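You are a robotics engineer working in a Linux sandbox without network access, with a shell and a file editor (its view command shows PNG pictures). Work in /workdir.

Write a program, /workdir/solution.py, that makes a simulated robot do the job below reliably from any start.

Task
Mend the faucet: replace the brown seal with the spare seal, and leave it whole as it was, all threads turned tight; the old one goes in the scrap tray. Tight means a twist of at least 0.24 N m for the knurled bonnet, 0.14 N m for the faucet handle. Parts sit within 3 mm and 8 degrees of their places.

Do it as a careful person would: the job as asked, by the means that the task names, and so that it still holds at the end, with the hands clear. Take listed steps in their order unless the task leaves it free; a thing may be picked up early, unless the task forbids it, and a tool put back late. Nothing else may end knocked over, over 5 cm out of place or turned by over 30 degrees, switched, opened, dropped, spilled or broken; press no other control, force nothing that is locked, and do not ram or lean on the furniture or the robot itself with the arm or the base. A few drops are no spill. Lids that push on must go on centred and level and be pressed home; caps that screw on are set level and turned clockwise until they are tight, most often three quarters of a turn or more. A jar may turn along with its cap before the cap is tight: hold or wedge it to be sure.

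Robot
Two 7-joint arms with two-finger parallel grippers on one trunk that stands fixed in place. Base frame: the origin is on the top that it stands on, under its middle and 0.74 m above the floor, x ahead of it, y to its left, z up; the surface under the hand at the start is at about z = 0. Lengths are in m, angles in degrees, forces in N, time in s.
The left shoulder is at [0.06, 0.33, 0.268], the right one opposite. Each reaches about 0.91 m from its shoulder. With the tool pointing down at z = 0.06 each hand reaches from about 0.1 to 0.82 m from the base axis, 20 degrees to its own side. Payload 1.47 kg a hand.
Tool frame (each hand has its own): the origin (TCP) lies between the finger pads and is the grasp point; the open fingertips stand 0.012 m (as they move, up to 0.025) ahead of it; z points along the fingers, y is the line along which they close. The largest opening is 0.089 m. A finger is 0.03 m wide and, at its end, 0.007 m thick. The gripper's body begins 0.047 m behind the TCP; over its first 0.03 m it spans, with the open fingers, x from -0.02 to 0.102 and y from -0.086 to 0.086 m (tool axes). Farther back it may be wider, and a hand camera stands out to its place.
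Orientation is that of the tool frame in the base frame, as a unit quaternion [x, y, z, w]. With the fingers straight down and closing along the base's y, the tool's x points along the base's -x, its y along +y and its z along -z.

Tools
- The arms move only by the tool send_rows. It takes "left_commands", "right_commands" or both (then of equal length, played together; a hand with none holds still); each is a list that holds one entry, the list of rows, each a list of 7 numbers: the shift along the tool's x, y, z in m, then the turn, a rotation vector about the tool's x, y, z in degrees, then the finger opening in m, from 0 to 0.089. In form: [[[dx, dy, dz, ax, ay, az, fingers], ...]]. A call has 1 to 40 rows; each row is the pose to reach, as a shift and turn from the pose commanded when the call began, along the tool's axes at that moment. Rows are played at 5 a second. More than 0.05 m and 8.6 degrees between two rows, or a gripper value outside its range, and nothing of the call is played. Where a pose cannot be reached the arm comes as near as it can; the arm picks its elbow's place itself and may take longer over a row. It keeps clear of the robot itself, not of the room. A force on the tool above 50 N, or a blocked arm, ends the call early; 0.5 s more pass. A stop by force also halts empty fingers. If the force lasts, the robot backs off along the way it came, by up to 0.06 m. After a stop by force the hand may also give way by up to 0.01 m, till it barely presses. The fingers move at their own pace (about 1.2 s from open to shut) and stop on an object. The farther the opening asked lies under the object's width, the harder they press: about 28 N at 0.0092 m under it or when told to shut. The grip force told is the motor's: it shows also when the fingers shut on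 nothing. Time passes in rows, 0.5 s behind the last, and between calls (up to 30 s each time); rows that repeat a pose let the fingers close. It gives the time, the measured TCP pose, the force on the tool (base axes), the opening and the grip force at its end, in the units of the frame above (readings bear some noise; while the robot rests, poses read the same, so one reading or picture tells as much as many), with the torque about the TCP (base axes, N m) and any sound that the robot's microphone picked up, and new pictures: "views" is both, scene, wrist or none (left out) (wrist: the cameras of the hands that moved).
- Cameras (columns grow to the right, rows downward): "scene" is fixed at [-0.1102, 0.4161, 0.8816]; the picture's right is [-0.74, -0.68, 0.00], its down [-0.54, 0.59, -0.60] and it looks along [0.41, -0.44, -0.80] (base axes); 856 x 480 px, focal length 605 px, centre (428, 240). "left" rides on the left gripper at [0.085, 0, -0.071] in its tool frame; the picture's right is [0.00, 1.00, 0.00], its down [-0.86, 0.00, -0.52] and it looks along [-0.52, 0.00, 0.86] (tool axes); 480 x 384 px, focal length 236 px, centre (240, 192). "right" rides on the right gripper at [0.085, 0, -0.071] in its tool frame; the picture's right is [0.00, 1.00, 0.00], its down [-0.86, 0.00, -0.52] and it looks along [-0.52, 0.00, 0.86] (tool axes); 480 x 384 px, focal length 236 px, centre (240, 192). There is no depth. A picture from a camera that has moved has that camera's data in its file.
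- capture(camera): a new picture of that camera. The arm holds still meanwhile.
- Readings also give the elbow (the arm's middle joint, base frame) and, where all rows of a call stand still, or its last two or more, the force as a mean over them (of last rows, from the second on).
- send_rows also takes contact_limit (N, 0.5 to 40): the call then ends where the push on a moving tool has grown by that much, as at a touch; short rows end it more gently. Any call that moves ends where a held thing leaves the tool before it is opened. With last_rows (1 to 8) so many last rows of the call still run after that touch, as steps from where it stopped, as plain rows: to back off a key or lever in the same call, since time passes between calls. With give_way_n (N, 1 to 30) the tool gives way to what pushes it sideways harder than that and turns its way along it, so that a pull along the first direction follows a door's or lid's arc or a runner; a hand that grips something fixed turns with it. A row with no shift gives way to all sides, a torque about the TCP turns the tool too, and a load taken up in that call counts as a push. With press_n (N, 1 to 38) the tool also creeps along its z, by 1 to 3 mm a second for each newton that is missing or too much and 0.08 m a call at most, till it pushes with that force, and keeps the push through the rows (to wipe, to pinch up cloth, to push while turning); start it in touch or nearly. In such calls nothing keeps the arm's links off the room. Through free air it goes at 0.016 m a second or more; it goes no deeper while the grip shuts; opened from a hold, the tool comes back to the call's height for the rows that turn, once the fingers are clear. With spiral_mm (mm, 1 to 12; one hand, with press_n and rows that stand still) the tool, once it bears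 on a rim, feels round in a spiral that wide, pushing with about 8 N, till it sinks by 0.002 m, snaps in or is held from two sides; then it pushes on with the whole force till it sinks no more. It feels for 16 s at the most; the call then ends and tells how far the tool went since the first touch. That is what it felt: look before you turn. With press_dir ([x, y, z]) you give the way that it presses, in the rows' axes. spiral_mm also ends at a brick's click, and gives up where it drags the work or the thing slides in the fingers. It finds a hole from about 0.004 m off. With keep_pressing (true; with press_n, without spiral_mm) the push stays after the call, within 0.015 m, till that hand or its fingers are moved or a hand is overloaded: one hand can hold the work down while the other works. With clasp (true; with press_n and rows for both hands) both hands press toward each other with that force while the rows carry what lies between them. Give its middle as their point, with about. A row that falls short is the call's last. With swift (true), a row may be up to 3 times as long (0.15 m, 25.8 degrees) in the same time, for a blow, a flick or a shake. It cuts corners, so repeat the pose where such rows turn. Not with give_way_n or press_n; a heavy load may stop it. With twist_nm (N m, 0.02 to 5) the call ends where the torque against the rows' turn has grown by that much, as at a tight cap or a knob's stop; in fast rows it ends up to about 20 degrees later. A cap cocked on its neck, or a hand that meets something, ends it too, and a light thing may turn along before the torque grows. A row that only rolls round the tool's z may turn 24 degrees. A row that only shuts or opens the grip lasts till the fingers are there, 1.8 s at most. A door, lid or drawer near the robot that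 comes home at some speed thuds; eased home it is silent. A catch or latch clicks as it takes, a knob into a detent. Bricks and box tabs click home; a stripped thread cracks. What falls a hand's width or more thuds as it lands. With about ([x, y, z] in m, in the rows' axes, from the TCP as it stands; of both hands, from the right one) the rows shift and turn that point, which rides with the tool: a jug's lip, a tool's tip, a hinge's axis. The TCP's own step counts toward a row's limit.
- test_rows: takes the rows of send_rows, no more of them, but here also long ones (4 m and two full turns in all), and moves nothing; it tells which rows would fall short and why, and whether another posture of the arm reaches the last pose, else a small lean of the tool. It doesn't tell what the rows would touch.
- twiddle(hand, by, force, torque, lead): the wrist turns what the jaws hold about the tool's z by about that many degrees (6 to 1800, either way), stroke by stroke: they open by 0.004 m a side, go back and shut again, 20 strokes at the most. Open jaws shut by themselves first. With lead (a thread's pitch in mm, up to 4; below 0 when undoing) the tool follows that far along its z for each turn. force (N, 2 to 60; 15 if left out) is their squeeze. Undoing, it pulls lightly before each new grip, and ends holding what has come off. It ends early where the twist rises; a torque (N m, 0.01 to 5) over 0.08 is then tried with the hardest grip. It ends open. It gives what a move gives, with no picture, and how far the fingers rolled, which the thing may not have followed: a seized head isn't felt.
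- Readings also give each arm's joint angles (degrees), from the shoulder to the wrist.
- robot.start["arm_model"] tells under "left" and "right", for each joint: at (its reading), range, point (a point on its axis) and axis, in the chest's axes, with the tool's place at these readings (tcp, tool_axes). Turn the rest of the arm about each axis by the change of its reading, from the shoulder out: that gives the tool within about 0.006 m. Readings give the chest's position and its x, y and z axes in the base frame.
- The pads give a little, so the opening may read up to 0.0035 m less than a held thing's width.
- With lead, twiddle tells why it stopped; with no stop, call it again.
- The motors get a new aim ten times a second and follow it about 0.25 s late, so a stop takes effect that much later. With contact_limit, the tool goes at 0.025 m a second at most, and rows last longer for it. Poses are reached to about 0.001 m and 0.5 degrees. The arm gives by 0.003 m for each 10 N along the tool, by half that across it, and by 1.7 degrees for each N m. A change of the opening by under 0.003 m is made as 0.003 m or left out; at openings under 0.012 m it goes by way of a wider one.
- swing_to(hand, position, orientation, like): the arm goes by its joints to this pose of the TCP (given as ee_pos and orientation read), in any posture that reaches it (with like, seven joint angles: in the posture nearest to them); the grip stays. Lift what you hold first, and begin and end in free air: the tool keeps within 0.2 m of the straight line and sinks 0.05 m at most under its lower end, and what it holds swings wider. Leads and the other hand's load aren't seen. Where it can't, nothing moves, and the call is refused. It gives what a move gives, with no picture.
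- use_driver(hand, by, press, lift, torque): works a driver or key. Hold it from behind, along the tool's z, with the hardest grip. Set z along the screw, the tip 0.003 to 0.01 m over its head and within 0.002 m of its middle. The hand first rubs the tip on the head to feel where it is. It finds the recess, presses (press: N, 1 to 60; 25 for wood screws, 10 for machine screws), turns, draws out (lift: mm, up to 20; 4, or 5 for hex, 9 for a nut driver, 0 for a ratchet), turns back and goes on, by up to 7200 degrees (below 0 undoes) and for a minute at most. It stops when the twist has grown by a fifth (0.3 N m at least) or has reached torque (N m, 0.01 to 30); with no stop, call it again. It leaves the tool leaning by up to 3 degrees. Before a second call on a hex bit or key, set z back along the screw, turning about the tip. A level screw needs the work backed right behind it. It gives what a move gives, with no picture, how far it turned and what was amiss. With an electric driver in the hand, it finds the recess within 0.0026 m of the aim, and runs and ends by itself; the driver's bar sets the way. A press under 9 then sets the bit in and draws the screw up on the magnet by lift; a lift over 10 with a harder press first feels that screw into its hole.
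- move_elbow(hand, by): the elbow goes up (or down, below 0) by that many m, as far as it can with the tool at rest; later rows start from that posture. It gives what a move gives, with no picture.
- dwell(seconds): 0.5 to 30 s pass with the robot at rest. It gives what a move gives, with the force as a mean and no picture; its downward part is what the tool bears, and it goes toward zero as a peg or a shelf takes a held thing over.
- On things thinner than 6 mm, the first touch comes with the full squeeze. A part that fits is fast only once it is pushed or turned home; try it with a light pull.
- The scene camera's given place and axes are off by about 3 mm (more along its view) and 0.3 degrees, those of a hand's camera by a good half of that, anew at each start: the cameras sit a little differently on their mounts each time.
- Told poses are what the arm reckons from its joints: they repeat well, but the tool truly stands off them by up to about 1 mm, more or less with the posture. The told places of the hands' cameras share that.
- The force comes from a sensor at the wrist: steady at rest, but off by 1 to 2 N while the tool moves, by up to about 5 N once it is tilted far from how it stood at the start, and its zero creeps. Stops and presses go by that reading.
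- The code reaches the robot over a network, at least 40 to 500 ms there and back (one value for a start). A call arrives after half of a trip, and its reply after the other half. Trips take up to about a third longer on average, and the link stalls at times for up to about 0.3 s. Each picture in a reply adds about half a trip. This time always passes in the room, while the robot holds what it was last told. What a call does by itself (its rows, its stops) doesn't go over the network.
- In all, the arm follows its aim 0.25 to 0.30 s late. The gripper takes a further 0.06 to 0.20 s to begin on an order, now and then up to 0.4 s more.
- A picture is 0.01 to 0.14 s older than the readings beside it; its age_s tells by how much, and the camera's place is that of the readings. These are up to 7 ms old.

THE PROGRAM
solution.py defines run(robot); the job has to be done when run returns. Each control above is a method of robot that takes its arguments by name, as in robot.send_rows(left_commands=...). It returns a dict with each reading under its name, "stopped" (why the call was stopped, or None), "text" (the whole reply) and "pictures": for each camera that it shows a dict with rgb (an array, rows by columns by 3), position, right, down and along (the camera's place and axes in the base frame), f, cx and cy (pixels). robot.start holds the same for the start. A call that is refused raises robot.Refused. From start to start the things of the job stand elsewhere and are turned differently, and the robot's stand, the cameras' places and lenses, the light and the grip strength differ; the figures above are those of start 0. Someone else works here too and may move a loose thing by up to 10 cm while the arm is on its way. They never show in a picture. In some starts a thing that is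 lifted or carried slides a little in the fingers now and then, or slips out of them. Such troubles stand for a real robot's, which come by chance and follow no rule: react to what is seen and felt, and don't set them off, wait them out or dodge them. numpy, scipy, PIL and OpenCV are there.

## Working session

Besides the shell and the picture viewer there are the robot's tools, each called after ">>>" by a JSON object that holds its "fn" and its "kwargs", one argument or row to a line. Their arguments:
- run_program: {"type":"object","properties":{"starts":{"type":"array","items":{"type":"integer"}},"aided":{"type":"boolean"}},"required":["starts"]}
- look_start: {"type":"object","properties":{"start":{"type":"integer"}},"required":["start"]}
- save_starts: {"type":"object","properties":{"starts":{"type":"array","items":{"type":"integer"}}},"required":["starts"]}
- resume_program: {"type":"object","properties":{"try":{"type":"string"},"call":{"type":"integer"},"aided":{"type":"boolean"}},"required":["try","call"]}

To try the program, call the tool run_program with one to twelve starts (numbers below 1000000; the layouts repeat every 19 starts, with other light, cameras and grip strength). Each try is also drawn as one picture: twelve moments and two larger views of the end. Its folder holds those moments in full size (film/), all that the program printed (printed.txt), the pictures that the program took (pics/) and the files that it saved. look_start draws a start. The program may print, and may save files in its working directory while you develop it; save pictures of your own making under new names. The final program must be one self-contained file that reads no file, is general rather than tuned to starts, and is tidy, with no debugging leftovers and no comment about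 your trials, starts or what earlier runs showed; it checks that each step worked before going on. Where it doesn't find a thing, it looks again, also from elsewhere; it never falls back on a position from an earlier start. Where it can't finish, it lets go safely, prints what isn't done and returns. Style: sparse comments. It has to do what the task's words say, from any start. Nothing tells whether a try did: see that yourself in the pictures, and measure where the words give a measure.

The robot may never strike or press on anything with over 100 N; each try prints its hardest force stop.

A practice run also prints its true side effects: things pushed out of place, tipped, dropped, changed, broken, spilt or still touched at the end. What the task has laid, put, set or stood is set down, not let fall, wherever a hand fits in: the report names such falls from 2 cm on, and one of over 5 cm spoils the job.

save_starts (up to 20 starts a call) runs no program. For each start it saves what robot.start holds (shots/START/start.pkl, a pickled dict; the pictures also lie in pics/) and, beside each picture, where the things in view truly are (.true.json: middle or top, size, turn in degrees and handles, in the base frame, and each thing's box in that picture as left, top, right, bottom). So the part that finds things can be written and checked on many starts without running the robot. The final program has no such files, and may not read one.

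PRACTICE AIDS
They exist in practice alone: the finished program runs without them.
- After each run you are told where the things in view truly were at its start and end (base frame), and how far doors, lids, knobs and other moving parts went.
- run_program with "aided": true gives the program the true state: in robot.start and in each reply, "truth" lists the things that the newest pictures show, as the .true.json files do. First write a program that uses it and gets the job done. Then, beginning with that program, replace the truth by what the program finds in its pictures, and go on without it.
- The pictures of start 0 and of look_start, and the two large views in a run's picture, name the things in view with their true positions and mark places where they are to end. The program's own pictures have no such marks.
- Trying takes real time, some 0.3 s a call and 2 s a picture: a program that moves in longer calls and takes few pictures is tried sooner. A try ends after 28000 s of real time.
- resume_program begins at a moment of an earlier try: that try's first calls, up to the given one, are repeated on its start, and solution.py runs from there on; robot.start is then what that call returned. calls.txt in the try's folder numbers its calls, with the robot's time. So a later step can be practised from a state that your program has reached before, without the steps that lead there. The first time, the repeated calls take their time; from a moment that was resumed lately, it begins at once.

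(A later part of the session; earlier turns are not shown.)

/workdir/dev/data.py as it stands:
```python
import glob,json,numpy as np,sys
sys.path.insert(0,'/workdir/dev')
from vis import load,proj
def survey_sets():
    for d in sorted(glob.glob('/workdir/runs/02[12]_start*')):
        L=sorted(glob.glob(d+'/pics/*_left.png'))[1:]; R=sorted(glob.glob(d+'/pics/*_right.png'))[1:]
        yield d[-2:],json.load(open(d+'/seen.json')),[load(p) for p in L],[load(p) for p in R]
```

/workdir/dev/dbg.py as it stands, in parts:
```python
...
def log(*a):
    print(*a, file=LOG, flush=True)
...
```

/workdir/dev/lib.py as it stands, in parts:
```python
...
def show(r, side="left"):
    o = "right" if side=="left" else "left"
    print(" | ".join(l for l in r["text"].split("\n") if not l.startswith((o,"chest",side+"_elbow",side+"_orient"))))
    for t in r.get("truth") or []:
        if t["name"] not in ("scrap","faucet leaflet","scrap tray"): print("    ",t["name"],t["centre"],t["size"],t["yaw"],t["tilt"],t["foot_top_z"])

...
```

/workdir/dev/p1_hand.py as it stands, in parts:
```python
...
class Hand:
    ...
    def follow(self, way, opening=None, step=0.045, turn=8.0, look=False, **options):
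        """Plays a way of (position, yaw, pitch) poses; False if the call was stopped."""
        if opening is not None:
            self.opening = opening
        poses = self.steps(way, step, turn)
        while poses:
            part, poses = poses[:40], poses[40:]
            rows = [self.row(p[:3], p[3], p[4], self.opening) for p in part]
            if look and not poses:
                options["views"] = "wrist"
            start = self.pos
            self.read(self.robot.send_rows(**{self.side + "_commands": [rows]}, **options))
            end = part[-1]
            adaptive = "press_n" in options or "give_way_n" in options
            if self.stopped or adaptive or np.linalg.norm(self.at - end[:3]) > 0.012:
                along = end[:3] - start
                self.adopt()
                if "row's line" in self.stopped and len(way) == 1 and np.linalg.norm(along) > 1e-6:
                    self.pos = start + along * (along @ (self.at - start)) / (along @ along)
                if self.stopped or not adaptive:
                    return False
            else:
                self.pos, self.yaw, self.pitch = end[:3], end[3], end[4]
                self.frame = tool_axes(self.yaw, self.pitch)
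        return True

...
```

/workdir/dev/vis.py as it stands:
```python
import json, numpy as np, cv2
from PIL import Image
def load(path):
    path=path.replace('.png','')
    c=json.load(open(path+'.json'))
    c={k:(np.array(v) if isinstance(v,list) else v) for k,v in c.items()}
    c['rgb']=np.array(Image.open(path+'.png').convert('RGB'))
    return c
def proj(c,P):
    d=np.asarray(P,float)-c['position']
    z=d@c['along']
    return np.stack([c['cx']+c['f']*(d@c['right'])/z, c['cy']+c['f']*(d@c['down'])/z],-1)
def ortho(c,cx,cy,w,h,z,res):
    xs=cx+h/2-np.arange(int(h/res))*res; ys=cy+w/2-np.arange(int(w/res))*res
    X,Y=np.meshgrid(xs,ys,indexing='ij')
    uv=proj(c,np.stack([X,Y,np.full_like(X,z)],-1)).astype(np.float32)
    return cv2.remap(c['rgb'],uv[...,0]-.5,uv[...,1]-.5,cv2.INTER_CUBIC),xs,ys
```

View /workdir/pics/m.png

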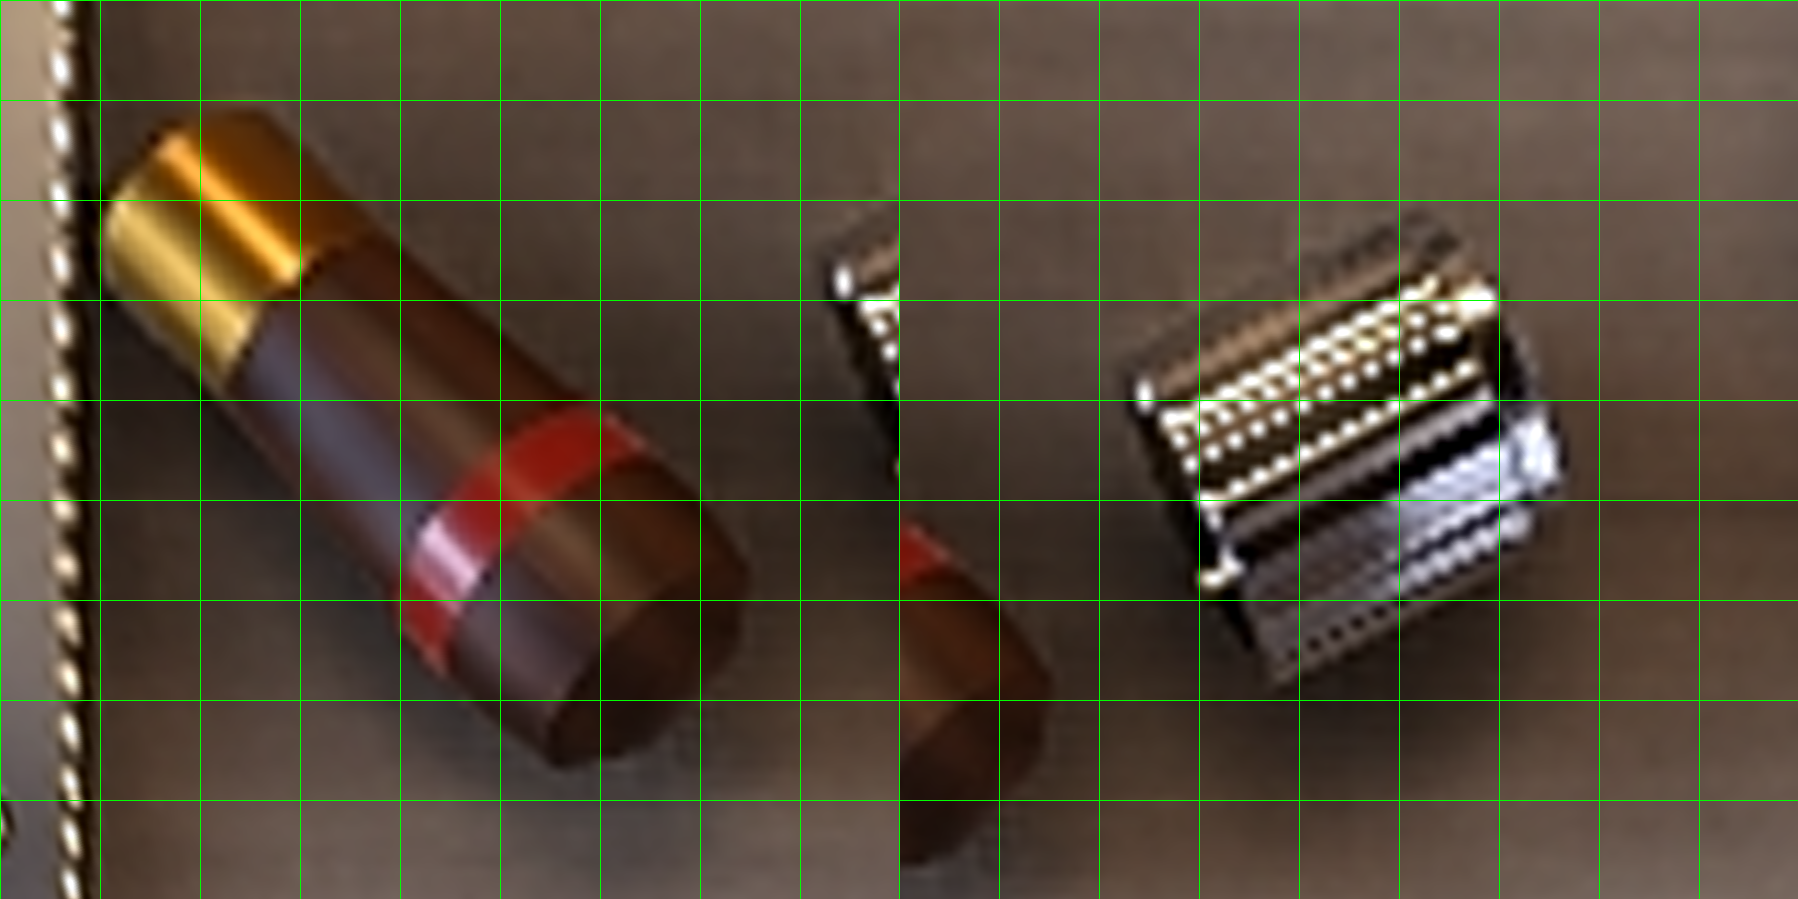

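```bash
cd /workdir; cat > dev/p0_head.py <<'E'
"""Replaces the faucet's brown seal with the spare one and puts the faucet together again."""

from collections import namedtuple
from dataclasses import dataclass

import cv2
import numpy as np
from scipy import ndimage
from scipy.spatial.transform import Rotation

UP = np.array([0.0, 0.0, 1.0])
OPEN = 0.089
SPINDLE_TOP = 0.116
BOARD_TOP = 0.010
TRAY_SIZE = (0.09, 0.12, 0.02)


@dataclass(frozen=True)
class Part:
    """A round part. Heights count from its own bottom; seat is that bottom's height on the faucet."""

    name: str
    profile: tuple      # (height, radius) pairs
    holes: tuple        # radii of the openings in its bottom and its top
    colour: str
    seat: float
    grip: float         # height of the TCP over its bottom
    torque: float = 0.0

    @property
    def height(self):
        return self.profile[-1][0]

    @property
    def radius(self):
        return max(radius for _, radius in self.profile)


HANDLE = Part("faucet handle", ((0, 0.0105), (0.016, 0.0108), (0.046, 0.0148), (0.060, 0.0152),
                                (0.066, 0.0132), (0.070, 0.009)), (0.005, 0), "wood", 0.105, 0.055, 0.21)
BONNET = Part("knurled bonnet", ((0, 0.0173), (0.029, 0.0173), (0.033, 0.0145)), (0.013, 0.0055),
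              "chrome", 0.064, 0.034, 0.34)
RING = Part("white pressure ring", ((0, 0.0115), (0.008, 0.0115)), (0.0053, 0.0053), "white", 0.085, 0.0265)
OLD_SEAL = Part("brown seal", ((0, 0.0115), (0.009, 0.0115)), (0.005, 0.005), "dark", 0.076, 0.0265)
SPARE = Part("spare seal", OLD_SEAL.profile, OLD_SEAL.holes, "red", 0.076, 0.0265)

Sighting = namedtuple("Sighting", "score centre axis level")


class Unfinished(Exception):
    """The job cannot go on."""


def ramp(value, low, high):
    return np.clip((value - low) / (high - low), 0, 1)


def heading(degrees):
    angle = np.radians(degrees)
    return np.stack([np.cos(angle), np.sin(angle), np.zeros_like(angle)], -1)


def bearing(vector):
    return float(np.degrees(np.arctan2(vector[1], vector[0])))


def lattice(span, step):
    """Level offsets on a square grid."""
    line = np.arange(-span, span + step / 2, step)
    x, y = np.meshgrid(line, line)
    return np.stack([x.ravel(), y.ravel(), np.zeros(x.size)], -1)
E
cat > dev/p2_see.py <<'E'


# Seeing

CELL = 0.003
MAP = np.stack(np.meshgrid(np.arange(-0.12, 0.62, CELL), np.arange(-0.6, 0.62, CELL), [0.0], indexing="ij"),
               -1)[:, :, 0]


class View:
    """A wrist picture, its colours taken relative to the table's."""

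    def __init__(self, picture):
        self.origin = np.array(picture["position"], float)
        self.axes = np.array([picture["right"], picture["down"], picture["along"]], float)
        self.focal = picture["f"]
        self.middle = np.array([picture["cx"], picture["cy"]]) - 0.5
        self.finger_row = int(picture["cy"] + 0.12 * self.focal)
        tone = np.log(cv2.GaussianBlur(np.asarray(picture["rgb"], np.float32), (0, 0), 0.8) + 8)
        tone -= np.median(tone[:self.finger_row:3, ::3].reshape(-1, 3), 0)
        light, red, yellow = tone.mean(2), tone[..., 0] - tone[..., 1], tone[..., 1] - tone[..., 2]
        self.tone = np.dstack([0.7 * light, red, yellow])
        self.slope = np.stack([cv2.Sobel(self.tone, -1, *order, scale=0.125) for order in ((1, 0), (0, 1))], -1)
        self.edges = np.sqrt((self.slope ** 2).sum((2, 3)))
        tint = np.hypot(red, yellow)
        self.colours = {
            "red": ramp(red, 0.5, 0.9),
            "wood": np.maximum(ramp(red + yellow, 0.2, 0.5) * ramp(-light, 0.0, 0.3), ramp(tint, 0.6, 0.9)),
            "white": ramp(light, 0.2, 0.55) * ramp(-tint, -0.35, -0.2),
            "dark": ramp(-light, 0.1, 0.5) * ramp(-tint, -0.7, -0.5),
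            "chrome": ramp(cv2.blur(self.edges, (3, 3)), 0.03, 0.12) * ramp(-red, -0.45, -0.25),
            "cork": ramp(red + yellow, 0.25, 0.4) * ramp(light, -0.7, -0.4) * ramp(-red, -0.7, -0.55),
        }

    def pixel(self, points):
        local = (points - self.origin) @ self.axes.T
        return self.middle + self.focal * local[..., :2] / np.maximum(local[..., 2:], 1e-3)

    @staticmethod
    def read(image, pixels, outside=0.0):
        grid = np.asarray(pixels, np.float32).reshape(-1, pixels.shape[-2], 2)
        values = cv2.remap(image.astype(np.float32), grid, None, cv2.INTER_LINEAR, borderValue=outside)
        return values.reshape(pixels.shape[:-1])

    def sample(self, image, points, outside=0.0):
        return self.read(image, self.pixel(points), outside)

    def edge_across(self, pixels, normals):
        """How strong an edge runs through these pixels square to the normals, 0 to 1."""
        square = 0
        for channel in range(3):
            dx, dy = (self.read(self.slope[:, :, channel, k], pixels) for k in range(2))
            square = square + (dx * normals[..., 0] + dy * normals[..., 1]) ** 2
        return np.tanh(np.sqrt(square) / 0.12)


def circles(rings, centre, axis):
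    """Points on circles given as (offset along the axis, radius)."""
    side = np.cross(axis, UP) if abs(axis[2]) < 0.9 else np.array([1.0, 0.0, 0.0])
    turn = heading(np.arange(0.0, 360.0, 12.0))[:, :2] @ np.array([side, np.cross(axis, side)])
    return np.concatenate([centre + offset * axis + radius * turn for offset, radius in rings])


def contour(pixels, count):
    """Evenly spaced points and outward normals on the hull of these pixels."""
    hull = cv2.convexHull(pixels.astype(np.float32))[:, 0]
    hull = np.vstack([hull, hull[:1]])
    length = np.r_[0, np.cumsum(np.linalg.norm(np.diff(hull, axis=0), axis=1))]
    marks = np.linspace(0, length[-1], count, endpoint=False)
    points = np.stack([np.interp(marks, length, hull[:, k]) for k in range(2)], -1)
    along = np.roll(points, -1, 0) - np.roll(points, 1, 0)
    return points, along[:, ::-1] * [1, -1] / np.linalg.norm(along, axis=1, keepdims=True)


def likeness(view, part, centre, axis, offsets):
    """Scores the part's outline, colour and hole against the picture, for each offset from centre."""
    half = part.height / 2
    shifts = (view.pixel(centre + offsets) - view.pixel(centre))[:, None]
    points, normals = contour(view.pixel(circles([(h - half, r) for h, r in part.profile], centre, axis)), 48)
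    sight = view.origin - centre
    margin = normals * max(1.5, 0.003 * view.focal / np.linalg.norm(sight))
    colour = view.colours[part.colour]
    edge = view.edge_across(points + shifts, normals).mean(1)
    inside, outside = (view.read(colour, points + shifts + sign * margin).mean(1) for sign in (-1, 1))
    facing = sight @ axis / np.linalg.norm(sight)
    hole = part.holes[int(facing > 0)]
    if hole and abs(facing) > 0.5:
        points, normals = contour(view.pixel(circles([(np.sign(facing) * half, hole)], centre, axis)), 24)
        edge = 0.7 * edge + 0.3 * view.edge_across(points + shifts, normals).mean(1)
    return 0.6 * edge + 0.4 * (inside - outside)


def attitudes(part):
    """The ways in which the part's axis can point when it rests on a flat top."""
    ends_differ = part.holes[0] != part.holes[1]
    lying = list(heading(np.arange(0.0, 360.0 if ends_differ else 180.0, 15.0)))
    return [UP] + ([-UP] if part is BONNET else []) + lying


def fit(part, views, guess, level, axes, span):
    """The best sighting of the part within span of guess, resting at the height level."""

    def best(centre, axis, offsets):
        scores = np.mean([likeness(view, part, centre, axis, offsets) for view in views], 0)
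        return Sighting(scores.max(), centre + offsets[scores.argmax()], axis, level)

    def resting(axis):
        return np.array([*guess[:2], level + (part.height / 2 if abs(axis[2]) > 0.5 else part.radius)])

    rough = sorted((best(resting(axis), axis, lattice(span, 0.001 + span / 40)) for axis in axes),
                   key=lambda sighting: -sighting.score)
    turns = Rotation.from_euler("z", [0, -3, 3, -6, 6], degrees=True)
    fine = [best(sighting.centre, axis, lattice(0.002, 0.0002)) for sighting in rough[:4]
            for axis in (turns.apply(sighting.axis) if abs(sighting.axis[2]) < 0.5 else [sighting.axis])]
    return max(fine, key=lambda sighting: sighting.score)


def peaks(evidence, radius, count):
    """Places on the map where the evidence forms a blob of about this radius, strongest first."""
    blobs = (ndimage.gaussian_filter(evidence, 0.6 * radius / CELL)
             - ndimage.gaussian_filter(evidence, 1.6 * radius / CELL))
    tops = (blobs == ndimage.maximum_filter(blobs, 9)) & (blobs > 0.03)
    return MAP[tops][np.argsort(-blobs[tops])[:count]]


def find_faucet(views):
    """The faucet, by its handle standing high over the table."""
    head = MAP + UP * (HANDLE.seat + HANDLE.grip)
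    evidence = np.mean([view.sample(view.colours["wood"], head) for view in views], 0) ** 2
    found = [fit(HANDLE, views, place, HANDLE.seat, [UP], 0.015) for place in peaks(evidence, HANDLE.radius, 6)]
    return max(found, key=lambda sighting: sighting.score, default=None)


def find_tray(views, near, span):
    """The tray, by the four sides of its rim; axis is the direction of its short side."""
    depth, width, height = TRAY_SIZE

    def best(centre, turn, offsets):
        across, along = heading(np.array([turn, turn + 90.0]))
        line = np.linspace(-0.38, 0.38, 10)[:, None]
        sides = [(sign * (size / 2 - 0.002) * out + line * length * run, run) for sign in (-1, 1)
                 for size, out, length, run in ((depth, across, width, along), (width, along, depth, across))]
        scores = []
        for view in views:
            rim, floor = [], view.sample(view.edges, centre + offsets[:, None] + lattice(0.016, 0.016) - 0.016 * UP)
            for points, run in sides:
                pixels = view.pixel(centre + offsets[:, None] + points)
                tangent = view.pixel(centre + offsets[:, None] + points + 0.01 * run) - pixels
                normals = tangent[..., ::-1] * [1, -1] / (np.linalg.norm(tangent, axis=-1, keepdims=True) + 1e-6)
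                rim.append(np.max([view.edge_across(pixels + k * normals, normals) for k in (-1.5, 0, 1.5)], 0).mean(1))
            scores.append((np.min(rim, 0) + np.mean(rim, 0)) / 2 - np.tanh(floor / 0.12).mean(1))
        scores = np.max(scores, 0)
        return Sighting(scores.max(), centre + offsets[scores.argmax()], across, 0.0)

    centre = np.array([*near[:2], height])
    return max((best(centre, turn, lattice(span, 0.005)) for turn in np.arange(0.0, 180.0, 10.0)),
               key=lambda sighting: sighting.score)


def bare_room(views):
    """For each cell of the map, how far the bare table reaches round it."""
    bare = np.zeros(MAP.shape[:2], bool)
    for view in views:
        smooth = cv2.GaussianBlur(view.tone, (0, 0), 1.5)
        plain = ((cv2.medianBlur(view.edges, 5) < 0.04) & (np.abs(smooth[..., 0]) < 0.6)
                 & (np.hypot(smooth[..., 1], smooth[..., 2]) < 0.25))
        plain[view.finger_row:] = False
        room = ndimage.distance_transform_edt(view.sample(plain, MAP) > 0.5) * CELL
        bare |= ndimage.distance_transform_edt(room < 0.04) * CELL < 0.04 if room.max() > 0.04 else False
    return ndimage.distance_transform_edt(bare) * CELL
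E
cat > dev/t1.py <<'E'
import sys,time; sys.path.insert(0,'dev')
from data import *
exec(open('dev/p0_head.py').read()); exec(open('dev/p2_see.py').read())
ims=[]
for s,seen,L,R in survey_sets():
    V=[View(p) for p in L]; f=np.array(seen['faucet handle']['centre']); sp=np.array(seen['spare seal']['centre']); tr=np.array(seen['scrap tray']['centre'])
    t=time.time(); a=find_faucet(V[:3]); t1=time.time()-t
    b=fit(HANDLE,[V[3]],a.centre,HANDLE.seat,[UP],0.015)
    ev=np.mean([v.sample(v.colours['red'],MAP+0.008*UP) for v in V[:3]],0)
    c=sorted([fit(SPARE,V[:3],p,0.003,[UP],0.012) for p in peaks(ev,0.0115,5)],key=lambda x:-x.score)
    t=time.time(); d=fit(SPARE,[V[4]],c[0].centre,round(sp[2]-.005,3),attitudes(SPARE),0.02); t2=time.time()-t
    t=time.time(); e=find_tray([View(R[0])],tr+[.02,.03,0],0.12); t3=time.time()-t
    r=lambda x,y:f"{x.score:.2f} {np.round((x.centre-y)[:2]*1000,1)}"
    print(s,'far',r(a,f),'near',r(b,f),'| spare',r(c[0],sp),[round(float(x.score),2) for x in c[1:3]],r(d,sp),d.axis[2],'| tray',r(e,tr),round(bearing(e.axis)),f'{t1:.1f} {t2:.1f} {t3:.1f}')
    room=bare_room(V[:3]); im=np.dstack([np.clip(room/0.07,0,1)*255]*3).astype(np.uint8); im[room>0.045,0]=0
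    for P,col in((f,(0,0,255)),(sp,(255,0,255)),(tr,(255,0,0))): cv2.circle(im,(int((P[1]+.6)/CELL),int((P[0]+.12)/CELL)),4,col,-1)
    ims.append(im)
ims+=[ims[0]*0]
cv2.imwrite('pics/m.png',np.vstack([np.hstack(ims[k:k+4]) for k in range(0,20,4)]))
E
python3 dev/t1.py
```

```text
20 far 0.41 [ 1.4 -2.7] near 0.77 [ 0.3 -0.7] | spare 0.70 [ 1.5 -0.8] [0.15] 0.98 [ 1.6 -0.9] 1.0 | tray 0.75 [-5.  0.] 0 0.1 0.1 0.6
21 far 0.67 [1.3 1.3] near 0.62 [-0.6  1.2] | spare 0.79 [ 0.7 -2.1] [0.36, 0.35] 0.99 [ 0.8 -0.4] 1.0 | tray 0.67 [0. 0.] 0 0.1 0.1 0.6
22 far 0.66 [2.3 1.3] near 0.70 [2.  0.1] | spare 0.89 [ 2.2 -0.7] [0.19, 0.19] 0.99 [ 2.1 -0.8] 1.0 | tray 0.73 [0. 0.] 0 0.1 0.1 0.6
23 far 0.50 [0.8 2. ] near 0.82 [0.1 2. ] | spare 0.92 [0.8 1.4] [0.25] 0.99 [0.5 0.9] 1.0 | tray 0.80 [0. 5.] 0 0.1 0.1 0.6
24 far 0.47 [-3.7  1.9] near 0.66 [-4.1  0.8] | spare 0.90 [-3.7  0.6] [0.3] 0.99 [-3.1  0.3] 1.0 | tray 0.70 [0. 0.] 0 0.1 0.1 0.6
25 far 0.49 [1.9 2. ] near 0.81 [0.8 1.5] | spare 0.80 [0.5 0.5] [0.3] 0.98 [1.5 1.1] 1.0 | tray 0.76 [-5.  0.] 0 0.1 0.1 0.6
26 far 0.67 [-0.7 -0.9] near 0.83 [-1.5 -2.9] | spare 0.68 [-1.5 -3.9] [0.2, 0.19] 0.99 [-0.3 -3.3] 1.0 | tray 0.78 [0. 0.] 0 0.1 0.1 0.6
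27 far 0.48 [-1.1  3.8] near 0.68 [-1.6  1.2] | spare 0.38 [-1.   1.9] [] 0.99 [-1.9  1.2] 1.0 | tray 0.68 [0. 0.] 0 0.1 0.1 0.6
28 far 0.40 [ 0.1 -1. ] near 0.81 [-0.7 -1.1] | spare 0.85 [ 0.5 -2.9] [0.18] 0.99 [ 0.  -1.3] 1.0 | tray 0.81 [0. 0.] 0 0.1 0.1 0.6
29 far 0.67 [-0.9  4.7] near 0.63 [-1.6  3.1] | spare 0.84 [-0.9  3.9] [0.19, 0.18] 0.99 [-0.3  2.6] 1.0 | tray 0.70 [0. 0.] 0 0.1 0.1 0.6
30 far 0.45 [2.5 4.2] near 0.71 [ 0.8 -0.6] | spare 0.84 [ 3.7 -2.3] [] 0.98 [-0.9  1.3] 1.0 | tray 0.67 [0. 0.] 0 0.1 0.1 0.6
31 far 0.55 [0.3 5.1] near 0.79 [-0.5  3.3] | spare 0.59 [-0.7  2.9] [0.23, 0.18] 0.98 [-0.1  3.5] 1.0 | tray 0.81 [0. 0.] 0 0.1 0.1 0.6
32 far 0.40 [0.1 2.4] near 0.72 [-0.1 -0.5] | spare 0.91 [-1.1 -0.4] [0.28] 0.97 [ 0.8 -0.5] 1.0 | tray 0.83 [-5. -5.] 0 0.1 0.1 0.6
33 far 0.47 [-0.9 -0.3] near 0.71 [-1.5 -1.2] | spare 0.90 [-1.7 -1. ] [0.29] 1.00 [-1.6 -1.5] 1.0 | tray 0.64 [0. 0.] 0 0.1 0.1 0.6
34 far 0.49 [0.1 2.2] near 0.78 [-0.9  1.2] | spare 0.91 [-0.2  1.4] [0.27, 0.25] 0.98 [-0.3  2.4] 1.0 | tray 0.72 [0. 5.] 0 0.1 0.1 0.6
35 far 0.61 [0.5 2.5] near 0.73 [0.3 2.2] | spare 0.59 [0.8 3.3] [0.23, 0.19] 0.99 [1.  2.2] 1.0 | tray 0.69 [0. 0.] 0 0.1 0.1 0.6
36 far 0.66 [-0.1 -2.2] near 0.81 [-0.1 -1.4] | spare 0.87 [ 1.2 -3.6] [0.25, 0.18] 0.99 [ 1.8 -2.4] 1.0 | tray 0.81 [0. 0.] 0 0.1 0.1 0.6
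37 far 0.42 [-1.  -0.1] near 0.72 [-1.3  0.8] | spare 0.90 [-2.7  2.1] [0.19] 0.99 [-1.3 -1.2] 1.0 | tray 0.71 [5. 0.] 0 0.1 0.1 0.6
38 far 0.63 [ 1.7 -0.1] near 0.78 [ 1.2 -0.5] | spare 0.77 [0.6 1.2] [0.22, 0.2] 0.99 [ 1.6 -1. ] 1.0 | tray 0.84 [0. 0.] 0 0.1 0.1 0.6
```

View /workdir/pics/m.png

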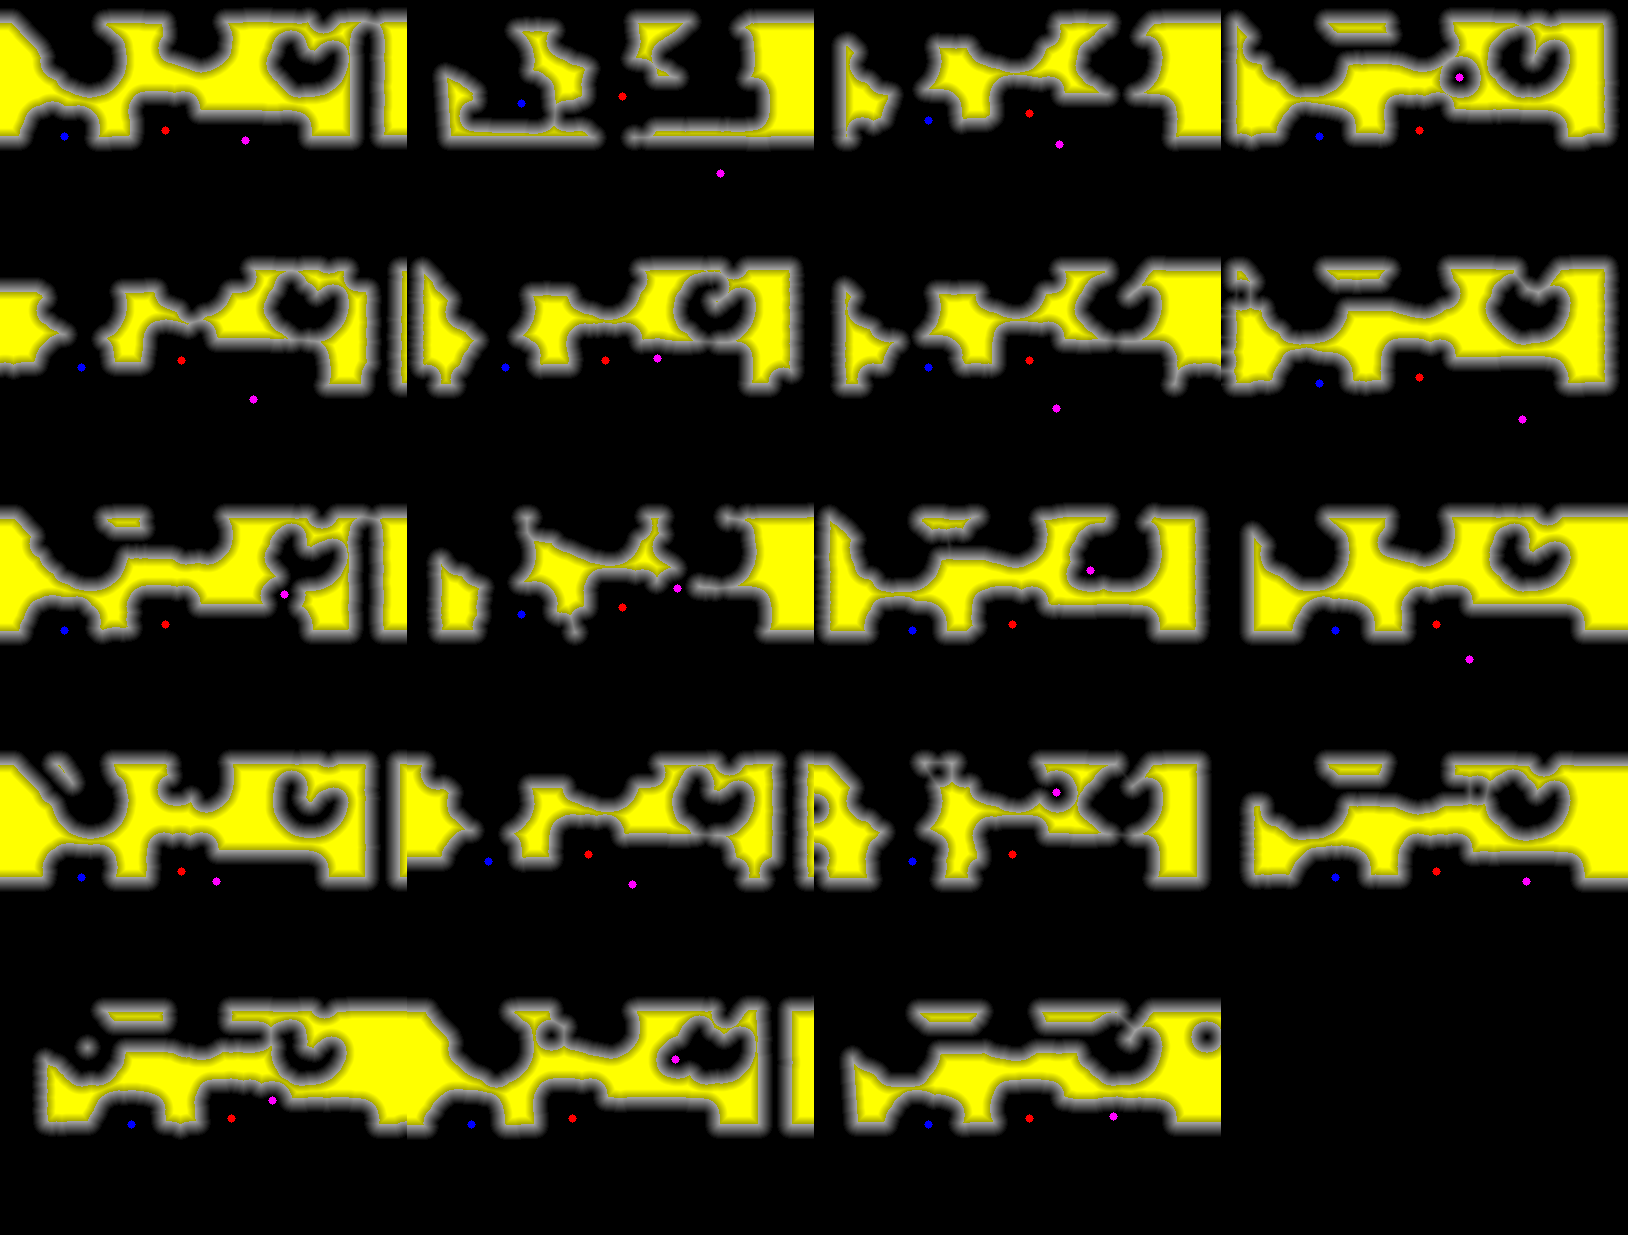

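```bash
cd /workdir; python3 - <<'E'
s=open('dev/p0_head.py').read()
s=s.replace('''        return max(radius for _, radius in self.profile)
''','''        return max(radius for _, radius in self.profile)

    @property
    def waist(self):
        """The height at which it is widest."""
        return float(np.mean([height for height, radius in self.profile if radius == self.radius]))

    def resting(self, axis):
        """The height of its middle over what it rests on."""
        return self.height / 2 if abs(axis[2]) > 0.5 else self.radius
''')
s=s.replace('''    """The job cannot go on."""
''','''    """The job cannot go on."""


class Dropped(Exception):
    """The held part has left the fingers."""
''')
s=s.replace('''def lattice(''','''def flat(point):
    return np.array([point[0], point[1], 0.0])


def apart(a, b):
    """The level distance between points."""
    return np.linalg.norm((np.asarray(a) - b)[..., :2], axis=-1)


def lattice(''')
open('dev/p0_head.py','w').write(s)
s=open('dev/p2_see.py').read()
s=s.replace('''    def resting(axis):
        return np.array([*guess[:2], level + (part.height / 2 if abs(axis[2]) > 0.5 else part.radius)])

    rough = sorted((best(resting(axis), axis, lattice(span, 0.001 + span / 40)) for axis in axes),
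''','''    offsets = lattice(span, 0.001 + span / 40)
    rough = sorted((best(flat(guess) + UP * (level + part.resting(axis)), axis, offsets) for axis in axes),
''')
s=s.replace('''def find_tray(''','''def find_loose(part, view, guess):
    """The part near guess, on the table or on the cork board."""
    sighting = fit(part, [view], guess, 0.0, attitudes(part), 0.025)
    around = circles([(0.0, part.radius + 0.006)], flat(sighting.centre) + UP * BOARD_TOP, UP)
    if view.sample(view.colours["cork"], around).mean() > 0.5:
        sighting = fit(part, [view], sighting.centre, BOARD_TOP, attitudes(part), 0.012)
    return sighting


def likely_places(part, views, before):
    """Where the part may lie, by its colour and by what differs from earlier views."""
    evidence = []
    for view, earlier in zip(views, before or [None] * len(views)):
        image = view.colours[part.colour]
        if earlier is not None:
            old = cv2.remap(earlier.tone, *earlier.pixel(view.on_table()).astype(np.float32).transpose(2, 0, 1),
                            cv2.INTER_LINEAR, borderMode=cv2.BORDER_REPLICATE)
            image = (0.3 + 0.7 * image) * ramp(np.linalg.norm(view.tone - old, axis=2), 0.08, 0.25)
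        evidence.append(view.sample(image, MAP + UP * min(part.height / 2, part.radius)))
    return peaks(np.mean(evidence, 0), part.radius, 12)


def find_tray(''')
s=s.replace('''    @staticmethod
    def read(''','''    def on_table(self):
        """The point of the table that each pixel shows."""
        rows, columns = np.indices(self.edges.shape)
        rays = np.dstack([columns - self.middle[0], rows - self.middle[1], np.full(rows.shape, self.focal)]) @ self.axes
        return self.origin - rays * self.origin[2] / np.minimum(rays[..., 2:], -1.0)

    @staticmethod
    def read(''')
open('dev/p2_see.py','w').write(s)
E
cat > dev/p1_hand.py <<'E'


# Moving

def tool_axes(yaw, pitch=0.0):
    """Fingers down, turned by yaw; a positive pitch raises the camera's side."""
    turn = Rotation.from_euler("z", yaw, degrees=True).as_matrix()
    lean = Rotation.from_euler("y", pitch, degrees=True).as_matrix()
    return turn @ np.diag([-1.0, 1.0, -1.0]) @ lean


def tip_reach(opening):
    """How far the fingertips stand ahead of the TCP."""
    return float(np.interp(opening, [0.0, 0.023, 0.035, 0.045, 0.06, 0.089],
                           [0.025, 0.0253, 0.0246, 0.0236, 0.0214, 0.0124]))


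class Hand:
    """One arm. pos, yaw and pitch follow the commanded pose; at and axes are the measured one."""

    def __init__(self, robot, side):
        self.robot, self.side = robot, side
        self.sign = 1 if side == "left" else -1
        self.base = flat(robot.start["arm_model"][side]["point"][0])
        self.part, self.hold, self.parked = None, np.zeros(3), False
        self.read(robot.start)
        self.opening = min(self.width, OPEN)
        self.adopt()

    def read(self, reply):
        self.at = np.array(reply[self.side + "_ee_pos"], float)
        self.axes = Rotation.from_quat(reply[self.side + "_orientation"]).as_matrix()
        self.width = reply[self.side + "_width"]
        self.twist = reply[self.side + "_ft_torque"][2]
        self.roll = reply[self.side + "_joint angles"][6]
        self.stopped = reply["stopped"] or ""

    def adopt(self):
        """Takes the measured pose as the commanded one."""
        self.pos, self.frame = self.at.copy(), self.axes.copy()
        yaw = np.degrees(np.arctan2(-self.axes[0, 1], self.axes[1, 1]))
        wound = bearing(self.at - self.base) + self.sign * (self.roll + 180)
        self.yaw = yaw + 360 * round((wound - yaw) / 360)
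        self.pitch = np.degrees(np.arctan2(self.axes[2, 0], -self.axes[2, 2]))

    def assume(self, pos, yaw, pitch):
        self.pos, self.yaw, self.pitch, self.frame = np.array(pos, float), yaw, pitch, tool_axes(yaw, pitch)

    def unwound(self, yaw, place):
        """The same yaw, brought into the range that the wrist has over this place."""
        outward = bearing(place - self.base)
        return outward + self.sign * ((self.sign * (yaw - outward) + 15) % 360 - 15)

    def row(self, pos, yaw, pitch):
        turn = Rotation.from_matrix(self.frame.T @ tool_axes(yaw, pitch)).as_rotvec(degrees=True)
        angle, wanted = np.linalg.norm(turn), self.yaw - yaw
        if abs(wanted) > 90 and turn[2] * wanted < 0:
            turn *= (angle - 360) / angle
        return [float(v) for v in (*(self.frame.T @ (pos - self.pos)), *turn, self.opening)]

    def steps(self, way, step, turn):
        poses = [np.r_[self.pos, self.yaw, self.pitch]]
        for pose in way:
            last = poses[-1]
            change = np.r_[pose[0], pose[1], pose[2]] - last
            angle = np.hypot(change[3], change[4]) + 0.3
            count = int(np.ceil(max(np.linalg.norm(change[:3]) / step, angle / turn)))
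            poses += [last + change * k / count for k in range(1, count + 1)]
        return [(pose[:3], pose[3], pose[4]) for pose in poses[1:]]

    def reaches(self, way):
        rows = [self.row(*pose) for pose in self.steps(way, 0.25, 45)]
        try:
            return "short" not in self.robot.test_rows(**{self.side + "_commands": [rows]})["text"]
        except self.robot.Refused:
            return False

    def play(self, poses, **options):
        """One call; False if it was stopped or fell short."""
        self.parked = False
        self.read(self.robot.send_rows(**{self.side + "_commands": [[self.row(*pose) for pose in poses]]}, **options))
        arrived = not self.stopped and np.linalg.norm(self.at - poses[-1][0]) < 0.012
        if arrived:
            self.assume(*poses[-1])
        else:
            self.adopt()
        if self.part and ("left the tool" in self.stopped or self.width < min(1.6 * self.part.radius, 0.012)):
            self.part = None
            raise Dropped
        return arrived

    def follow(self, way, step=0.045, turn=8.0, **options):
        """Plays a way of (position, yaw, pitch) poses."""
        poses = self.steps(way, step, turn)
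        return all(self.play(poses[k:k + 40], **options) for k in range(0, len(poses), 40))

    def go(self, pos=None, yaw=None, pitch=None, **options):
        pose = (self.pos if pos is None else pos, self.yaw if yaw is None else yaw,
                self.pitch if pitch is None else pitch)
        return self.follow([pose], **options)

    def to_height(self, height, **options):
        return self.go(flat(self.pos) + height * UP, **options)

    def roll_to(self, yaw):
        return self.go(yaw=yaw, turn=20.0)

    def touch(self, height, force=4.0, step=0.004):
        """Goes straight up or down to this height; True if something stopped it."""
        line, yaw, pitch = flat(self.pos), self.yaw, self.pitch
        if self.to_height(height, step=step, contact_limit=force):
            return False
        if apart(self.at, line) < 0.0015:
            self.assume(line + self.at[2] * UP, yaw, pitch)
        return True

    def settle(self, place, offset=np.zeros(3)):
        """Brings a point of the tool over the place, going by the measured pose."""
        for _ in range(5):
            error = flat(place - self.at - self.axes @ offset)
            if np.linalg.norm(error) < 0.00035:
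                break
            self.go(self.pos + error)

    def way_over(self, pos, yaw, pitch, height):
        """Up to this height, across, and down to pos."""
        up = flat(self.pos) + UP * max(height, self.pos[2])
        return [(up, self.yaw, self.pitch), (flat(pos) + UP * max(height, pos[2]), yaw, pitch), (pos, yaw, pitch)]

    def swing(self, pos, yaw, pitch):
        """A long move through free air that also puts the elbow upright."""
        if self.pos[2] < 0.27:
            self.to_height(0.28)
        pos = np.array(pos, float)
        first = -self.sign * bearing(pos - self.base)
        posture = [first, -10, 0, 125, 0, 65, float(np.clip(self.sign * yaw + first - 180, -170, 170))]
        try:
            self.read(self.robot.swing_to(hand=self.side, position=pos.tolist(), like=posture,
                                          orientation=Rotation.from_matrix(tool_axes(yaw, pitch)).as_quat().tolist()))
        except self.robot.Refused:
            self.go(pos, yaw, pitch)
            return
        self.parked = False
        self.adopt()
        if not self.stopped and abs(self.yaw - yaw) < 2:
            self.assume(pos, yaw, pitch)

    def fingers(self, opening):
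        self.part, self.opening = None, opening
        self.play([(self.pos, self.yaw, self.pitch)] * 3)

    def grip(self, part):
        """Shuts on the part; True if the opening shows that it is this part."""
        soft = part is SPARE
        self.fingers(0.016 if soft else 0.0)
        if soft:
            held = 0.0168 < self.width < 0.0235
        else:
            held = -0.004 < self.width - 2 * part.radius < 0.0015
        self.part = part if held else None
        return held

    def note(self, point):
        """Remembers a point of the held part in the tool's axes."""
        self.hold = self.axes.T @ (point - self.at)

    def held_point(self):
        return self.at + self.axes @ self.hold

    def look(self):
        return View(self.robot.capture(camera=self.side)["pictures"][self.side])
E
cat > dev/p3_job.py <<'E'


# The job

TRAVEL = 0.23
SURVEYS = [[((0.37, y, 0.40), 0, 25) for y in (0.27, 0.04, -0.2)],
           [((0.3, 0.22, 0.42), 20, 45), ((0.46, 0.1, 0.42), 0, 15), ((0.33, -0.15, 0.42), 30, 40)]]
LOW_LEAN, HIGH_LEAN = -30.0, 55.0
HAND_SHAPE = np.array(
    [(x, y, z) for x in (-0.015, 0.015) for y, z in ((0.033, 0.02), (0.045, -0.005), (0.068, -0.035), (0, -0.047))]
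    + [(x, y, z) for x in (-0.03, 0.01, 0.045, 0.075, 0.105) for y in (0, 0.025, 0.05) for z in (-0.047, -0.09)]
    + [(x, y, z) for x, y in ((-0.05, 0), (0, 0.05), (0.05, 0)) for z in (-0.13, -0.16, -0.19, -0.22, -0.25)])
HAND_SHAPE = np.vstack([HAND_SHAPE, HAND_SHAPE * [1, -1, 1]])


def loose_fit(part):
    """An opening that clears the part on both sides."""
    return 2 * part.radius + 0.016


def grasp_pose(part, sighting, yaw, pitch):
    """Where the TCP goes so that the pads take the part deep while their tips just clear its support."""
    point = sighting.centre + sighting.axis * (part.waist - part.height / 2)
    room = point[2] - sighting.level - 0.0012
    lean = np.radians(abs(pitch))
    aside = 0.009 if pitch < 0 and room < 0.006 else 0.0
    depth = min((room - (0.015 - aside) * np.sin(lean)) / np.cos(lean), 0.025)
    return point - tool_axes(yaw, pitch) @ [aside, 0.0, tip_reach(2 * part.radius) - depth]


class Job:
    def __init__(self, robot):
        self.left, self.right = Hand(robot, "left"), Hand(robot, "right")
        self.faucet = self.tray = self.room = self.before = None
        self.bias = np.zeros(3)
        self.mounted = [OLD_SEAL, RING, BONNET, HANDLE]
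        self.places = {}        # where the loose parts were last seen or set down
        self.standing = set()   # those of them that stand ready on a free spot
        self.spoilt_spots = []

    # Room to move

    def use(self, hand):
        """Parks the other arm out of this one's way."""
        other = self.right if hand is self.left else self.left
        if not other.parked:
            other.swing((0.27, 0.56 * other.sign, 0.33), 90 * other.sign, 0)
            other.parked = True
        return hand

    def obstacles(self, but=None):
        """Upright cylinders as (place, radius, height)."""
        top = 0.178 if HANDLE in self.mounted else 0.124
        things = [(np.zeros(3), 0.06, 2.0), (self.faucet, 0.065, 0.08), (self.faucet, 0.02, top)]
        return things + [(place, part.radius if part in self.standing else part.height / 2 + 0.005, part.height)
                         for part, place in self.places.items() if part is not but]

    def clearance(self, points, but=None):
        return np.min([np.maximum(apart(points, place) - radius, points[..., 2] - height).min(-1)
                       for place, radius, height in self.obstacles(but)], 0)

    def awkwardness(self, pos, yaw, pitch, but=None):
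        """Low where the hand stays clear of things and on the robot's side of pos."""
        shape = HAND_SHAPE @ tool_axes(yaw, pitch).T
        gap = self.clearance(np.asarray(pos)[..., None, :] + shape, but)
        return shape[:, 0].max() + 10 * np.maximum(0.012 - gap, 0)

    def free_spots(self, part, near):
        """Bare places for the part where the left hand can later take it from two sides, best first."""
        outward = MAP - self.left.base
        usable = ((self.room >= 0.04) & (apart(MAP, self.faucet) < 0.32) & (apart(MAP, 0.0) > 0.17)
                  & (apart(outward, 0.0) > 0.22) & (apart(outward, 0.0) < 0.68) & (MAP[..., 0] > 0.1)
                  & (outward[..., 1] < -0.3 * outward[..., 0]) & (apart(MAP, self.right.base) > 0.17))
        for other, place in self.places.items():
            if other is not part:
                usable &= apart(MAP, place) > (0.125 if HANDLE in (part, other) else 0.065)
        for place in self.spoilt_spots:
            usable &= apart(MAP, place) > 0.06
        spots = MAP[usable]
        cost = (apart(spots, self.faucet) + 0.5 * apart(spots, near) + 2 * np.maximum(0.055 - self.room[usable], 0)
                + np.maximum(spots[:, 0] - self.faucet[0] - 0.05, 0)
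                + sum(self.awkwardness(spots + UP * part.grip, yaw, 0, part) for yaw in (0, 45, 90)))
        chosen = []
        for spot in spots[np.argsort(cost)]:
            if all(apart(spot, other) > 0.04 for other in chosen):
                chosen.append(spot)
                if len(chosen) == 8:
                    break
        return chosen

    def carry_height(self, part, start, end, yaw, pitch):
        """The lowest height for the TCP at which hand and part pass everything on the way."""
        load = lattice(0.03, 0.03) - UP * (part.grip + 0.008)
        shape = np.vstack([HAND_SHAPE @ tool_axes(yaw, pitch).T, load])
        path = np.linspace(flat(start), flat(end), 20)[:, None]
        for height in np.arange(part.grip + 0.04, TRAVEL, 0.01):
            if self.clearance(path + shape + height * UP, part).min() > 0.006:
                return height
        return TRAVEL

    # Finding things

    def survey(self, poses):
        hand = self.use(self.left)
        hand.fingers(OPEN)
        views = []
        for pose in poses:
            hand.swing(*pose)
            views.append(hand.look())
        return views

    def locate_faucet(self):
        hand = self.left
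        for poses in SURVEYS * 2:
            views = self.survey(poses)
            self.before = self.before or views
            far = find_faucet(views)
            if far is None:
                continue
            hand.swing(flat(far.centre) + 0.28 * UP, 0, 0)
            hand.to_height(HANDLE.seat + 0.14)
            near = fit(HANDLE, [hand.look()], far.centre, HANDLE.seat, [UP], 0.015)
            if near.score > 0.45:
                self.faucet = self.feel_axis(hand, HANDLE, flat(near.centre), HANDLE.seat + HANDLE.grip)
                if self.faucet is not None:
                    self.bias = flat(near.centre) - self.faucet
                    self.room = bare_room(self.before)
                    return
        raise Unfinished("the faucet was not found")

    def feel_axis(self, hand, part, guess, height):
        """Grips a part on the faucet from two sides, twice; it pulls the hand onto its axis."""
        axis = guess.copy()
        hand.opening = loose_fit(part) + 0.006
        hand.follow(hand.way_over(axis + UP * (height + 0.045), 0, 0, TRAVEL))
        if hand.touch(height, 5.0, 0.005):
            return None
        for yaw in (90, 0, 90, 0):
            hand.go(axis + height * UP)
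            hand.roll_to(yaw * hand.sign)
            held = hand.grip(part)
            across = flat(hand.axes[:, 1])
            axis += across * (across @ (hand.at - axis))
            hand.fingers(loose_fit(part))
            if not held:
                return None
        return axis

    def inspect(self, part, place):
        """A close look for the part at this place: the hand that looked, its view and the sighting."""
        hands = [self.left, self.right] if part is not OLD_SEAL else [self.right, self.left]
        for hand in hands:
            inward = bearing(place - hand.base) + 180
            poses = [(flat(place) + height * UP, hand.unwound(yaw, place), pitch) for height in (0.14, 0.21)
                     for yaw, pitch in [(turn, 0) for turn in range(0, 360, 45)] + [(inward, -25), (inward, 30)]]
            poses.sort(key=lambda pose: self.awkwardness(*pose) + pose[0][2] + abs(pose[2]) / 300)
            if part in self.standing:
                poses.insert(0, (flat(place) + 0.14 * UP, 0, 0))
            self.use(hand)
            for pose in poses:
                way = hand.way_over(*pose, TRAVEL if apart(hand.pos, place) > 0.03 else pose[0][2])
                if hand.reaches(way):
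                    hand.opening = 0.06
                    hand.follow(way)
                    view = hand.look()
                    sighting = find_loose(part, view, place)
                    return (hand, view, sighting) if sighting.score > RECOGNISED[part.colour] else None
        return None

    def find(self, part):
        """Looks where the part was last, then all over the table."""
        if part in self.places:
            found = self.inspect(part, self.places[part])
            if found:
                return found
            del self.places[part]
        self.standing.discard(part)
        for poses in SURVEYS * 2:
            views = self.survey(poses)
            before = self.before if poses is SURVEYS[0] and part is not SPARE else None
            places = [place for place in likely_places(part, views, before)
                      if all(apart(place, known) > 0.022 for known in [self.faucet, *self.places.values()])]
            for place in places[:4]:
                found = self.inspect(part, place)
                if found:
                    return found
        raise Unfinished(f"the {part.name} was not found")

    def locate_tray(self):
        hand = self.use(self.right)
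        hand.fingers(OPEN)
        if self.tray is None:
            guess = max((find_tray(self.before, (x, y), 0.1) for x in (0.2, 0.4) for y in (-0.4, -0.2)),
                        key=lambda sighting: sighting.score).centre
        else:
            guess = self.tray.centre
        for place in (guess, guess + [0.0, -0.12, 0.0], guess + [0.0, 0.12, 0.0], (0.3, -0.3), (0.3, -0.1)):
            hand.swing(flat(place) + 0.3 * UP, -45, 0)
            tray = find_tray([hand.look()], place, 0.12)
            if tray.score > 0.5:
                self.tray = tray
                return
        raise Unfinished("the scrap tray was not found")

    # Loose parts

    def lower(self, hand, part, pos, yaw, pitch, height):
        """Carries the held part over pos and lowers it by touch; False if it meets something too early."""
        hand.follow(hand.way_over(pos + 0.014 * UP, yaw, pitch, height))
        if apart(hand.at, pos) > 0.01:
            return False
        hand.touch(pos[2] - 0.015, 3.0)
        return hand.at[2] < pos[2] + 0.0125

    def let_go(self, hand, part):
        hand.fingers(loose_fit(part))
        hand.go(hand.pos - 0.04 * hand.frame[:, 2])

    def set_aside(self, part):
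        """Stands a part that has just come off the faucet on the table."""
        hand = self.left
        for spot in self.spots:
            pos = spot - hand.frame @ hand.hold
            if self.lower(hand, part, pos, 0, 0, SPINDLE_TOP + 0.018 - (hand.frame @ hand.hold)[2]):
                self.places[part] = flat(hand.held_point())
                self.standing.add(part)
                self.let_go(hand, part)
                return
            self.spoilt_spots.append(spot)
        raise Unfinished(f"no room to set the {part.name} down")

    def grasps(self, hand, part, view, sighting):
        """Ways to take the part as (yaw, pitch, pitch to set it down with), best first."""
        yaws = range(0, 360, 15)
        if sighting.axis[2] > 0.5:
            options = [(yaw, pitch, pitch) for yaw in yaws for pitch in (0, -15, -27)]
        elif sighting.axis[2] < -0.5:
            options = [(yaw, LOW_LEAN, HIGH_LEAN) for yaw in yaws] + [(yaw, 0, 0) for yaw in yaws]
        else:
            top = bearing(sighting.axis)
            options = [(yaw, pitch, pitch) for yaw in (top, top + 180) for pitch in (0, -15, 25)]
            if part is not OLD_SEAL:
                options += [(yaw, LOW_LEAN, HIGH_LEAN) for yaw in ([top + 180] if part.torque else [top, top + 180])]

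        def cost(option):
            yaw, pitch, final = option
            pos = grasp_pose(part, sighting, yaw, pitch)
            lanes = np.array([(x, side * (part.radius + y), 0.0) for x in np.arange(-0.018, 0.02, 0.003)
                              for y in (0.005, 0.008, 0.011, 0.014, 0.017) for side in (-1, 1)])
            lanes = flat(sighting.centre) + lanes @ tool_axes(yaw).T + UP * (sighting.level + 0.003)
            clutter = np.percentile(view.sample(view.edges, lanes), 92)
            return (self.awkwardness(pos, yaw, pitch, part) + 0.6 * min(clutter, 0.2)
                    + (-0.12 if final != pitch else abs(pitch) / 300))

        return [(hand.unwound(yaw, sighting.centre), pitch, final) for yaw, pitch, final in sorted(options, key=cost)]

    def seize(self, hand, part, sighting, yaw, pitch):
        """Goes down round the part by touch and grips it."""
        pos = grasp_pose(part, sighting, yaw, pitch)
        hand.opening = loose_fit(part) + 0.004
        hand.follow(hand.way_over(pos + UP * (2 * part.resting(sighting.axis) + 0.025), yaw, pitch, hand.pos[2]))
        on_support = part is not HANDLE or abs(sighting.axis[2]) < 0.5
        if hand.touch(pos[2] - (0.004 + sighting.level if on_support else 0.0), 3.0, 0.005):
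            blocked = hand.at[2] > pos[2] + 0.004
            hand.to_height(hand.at[2] + 0.0028)
        else:
            blocked = False
        if not blocked and hand.grip(part):
            hand.note(sighting.centre + UP * (hand.at[2] - pos[2]))
            return True
        hand.fingers(loose_fit(part) + 0.004)
        hand.to_height(pos[2] + 0.11)
        return False

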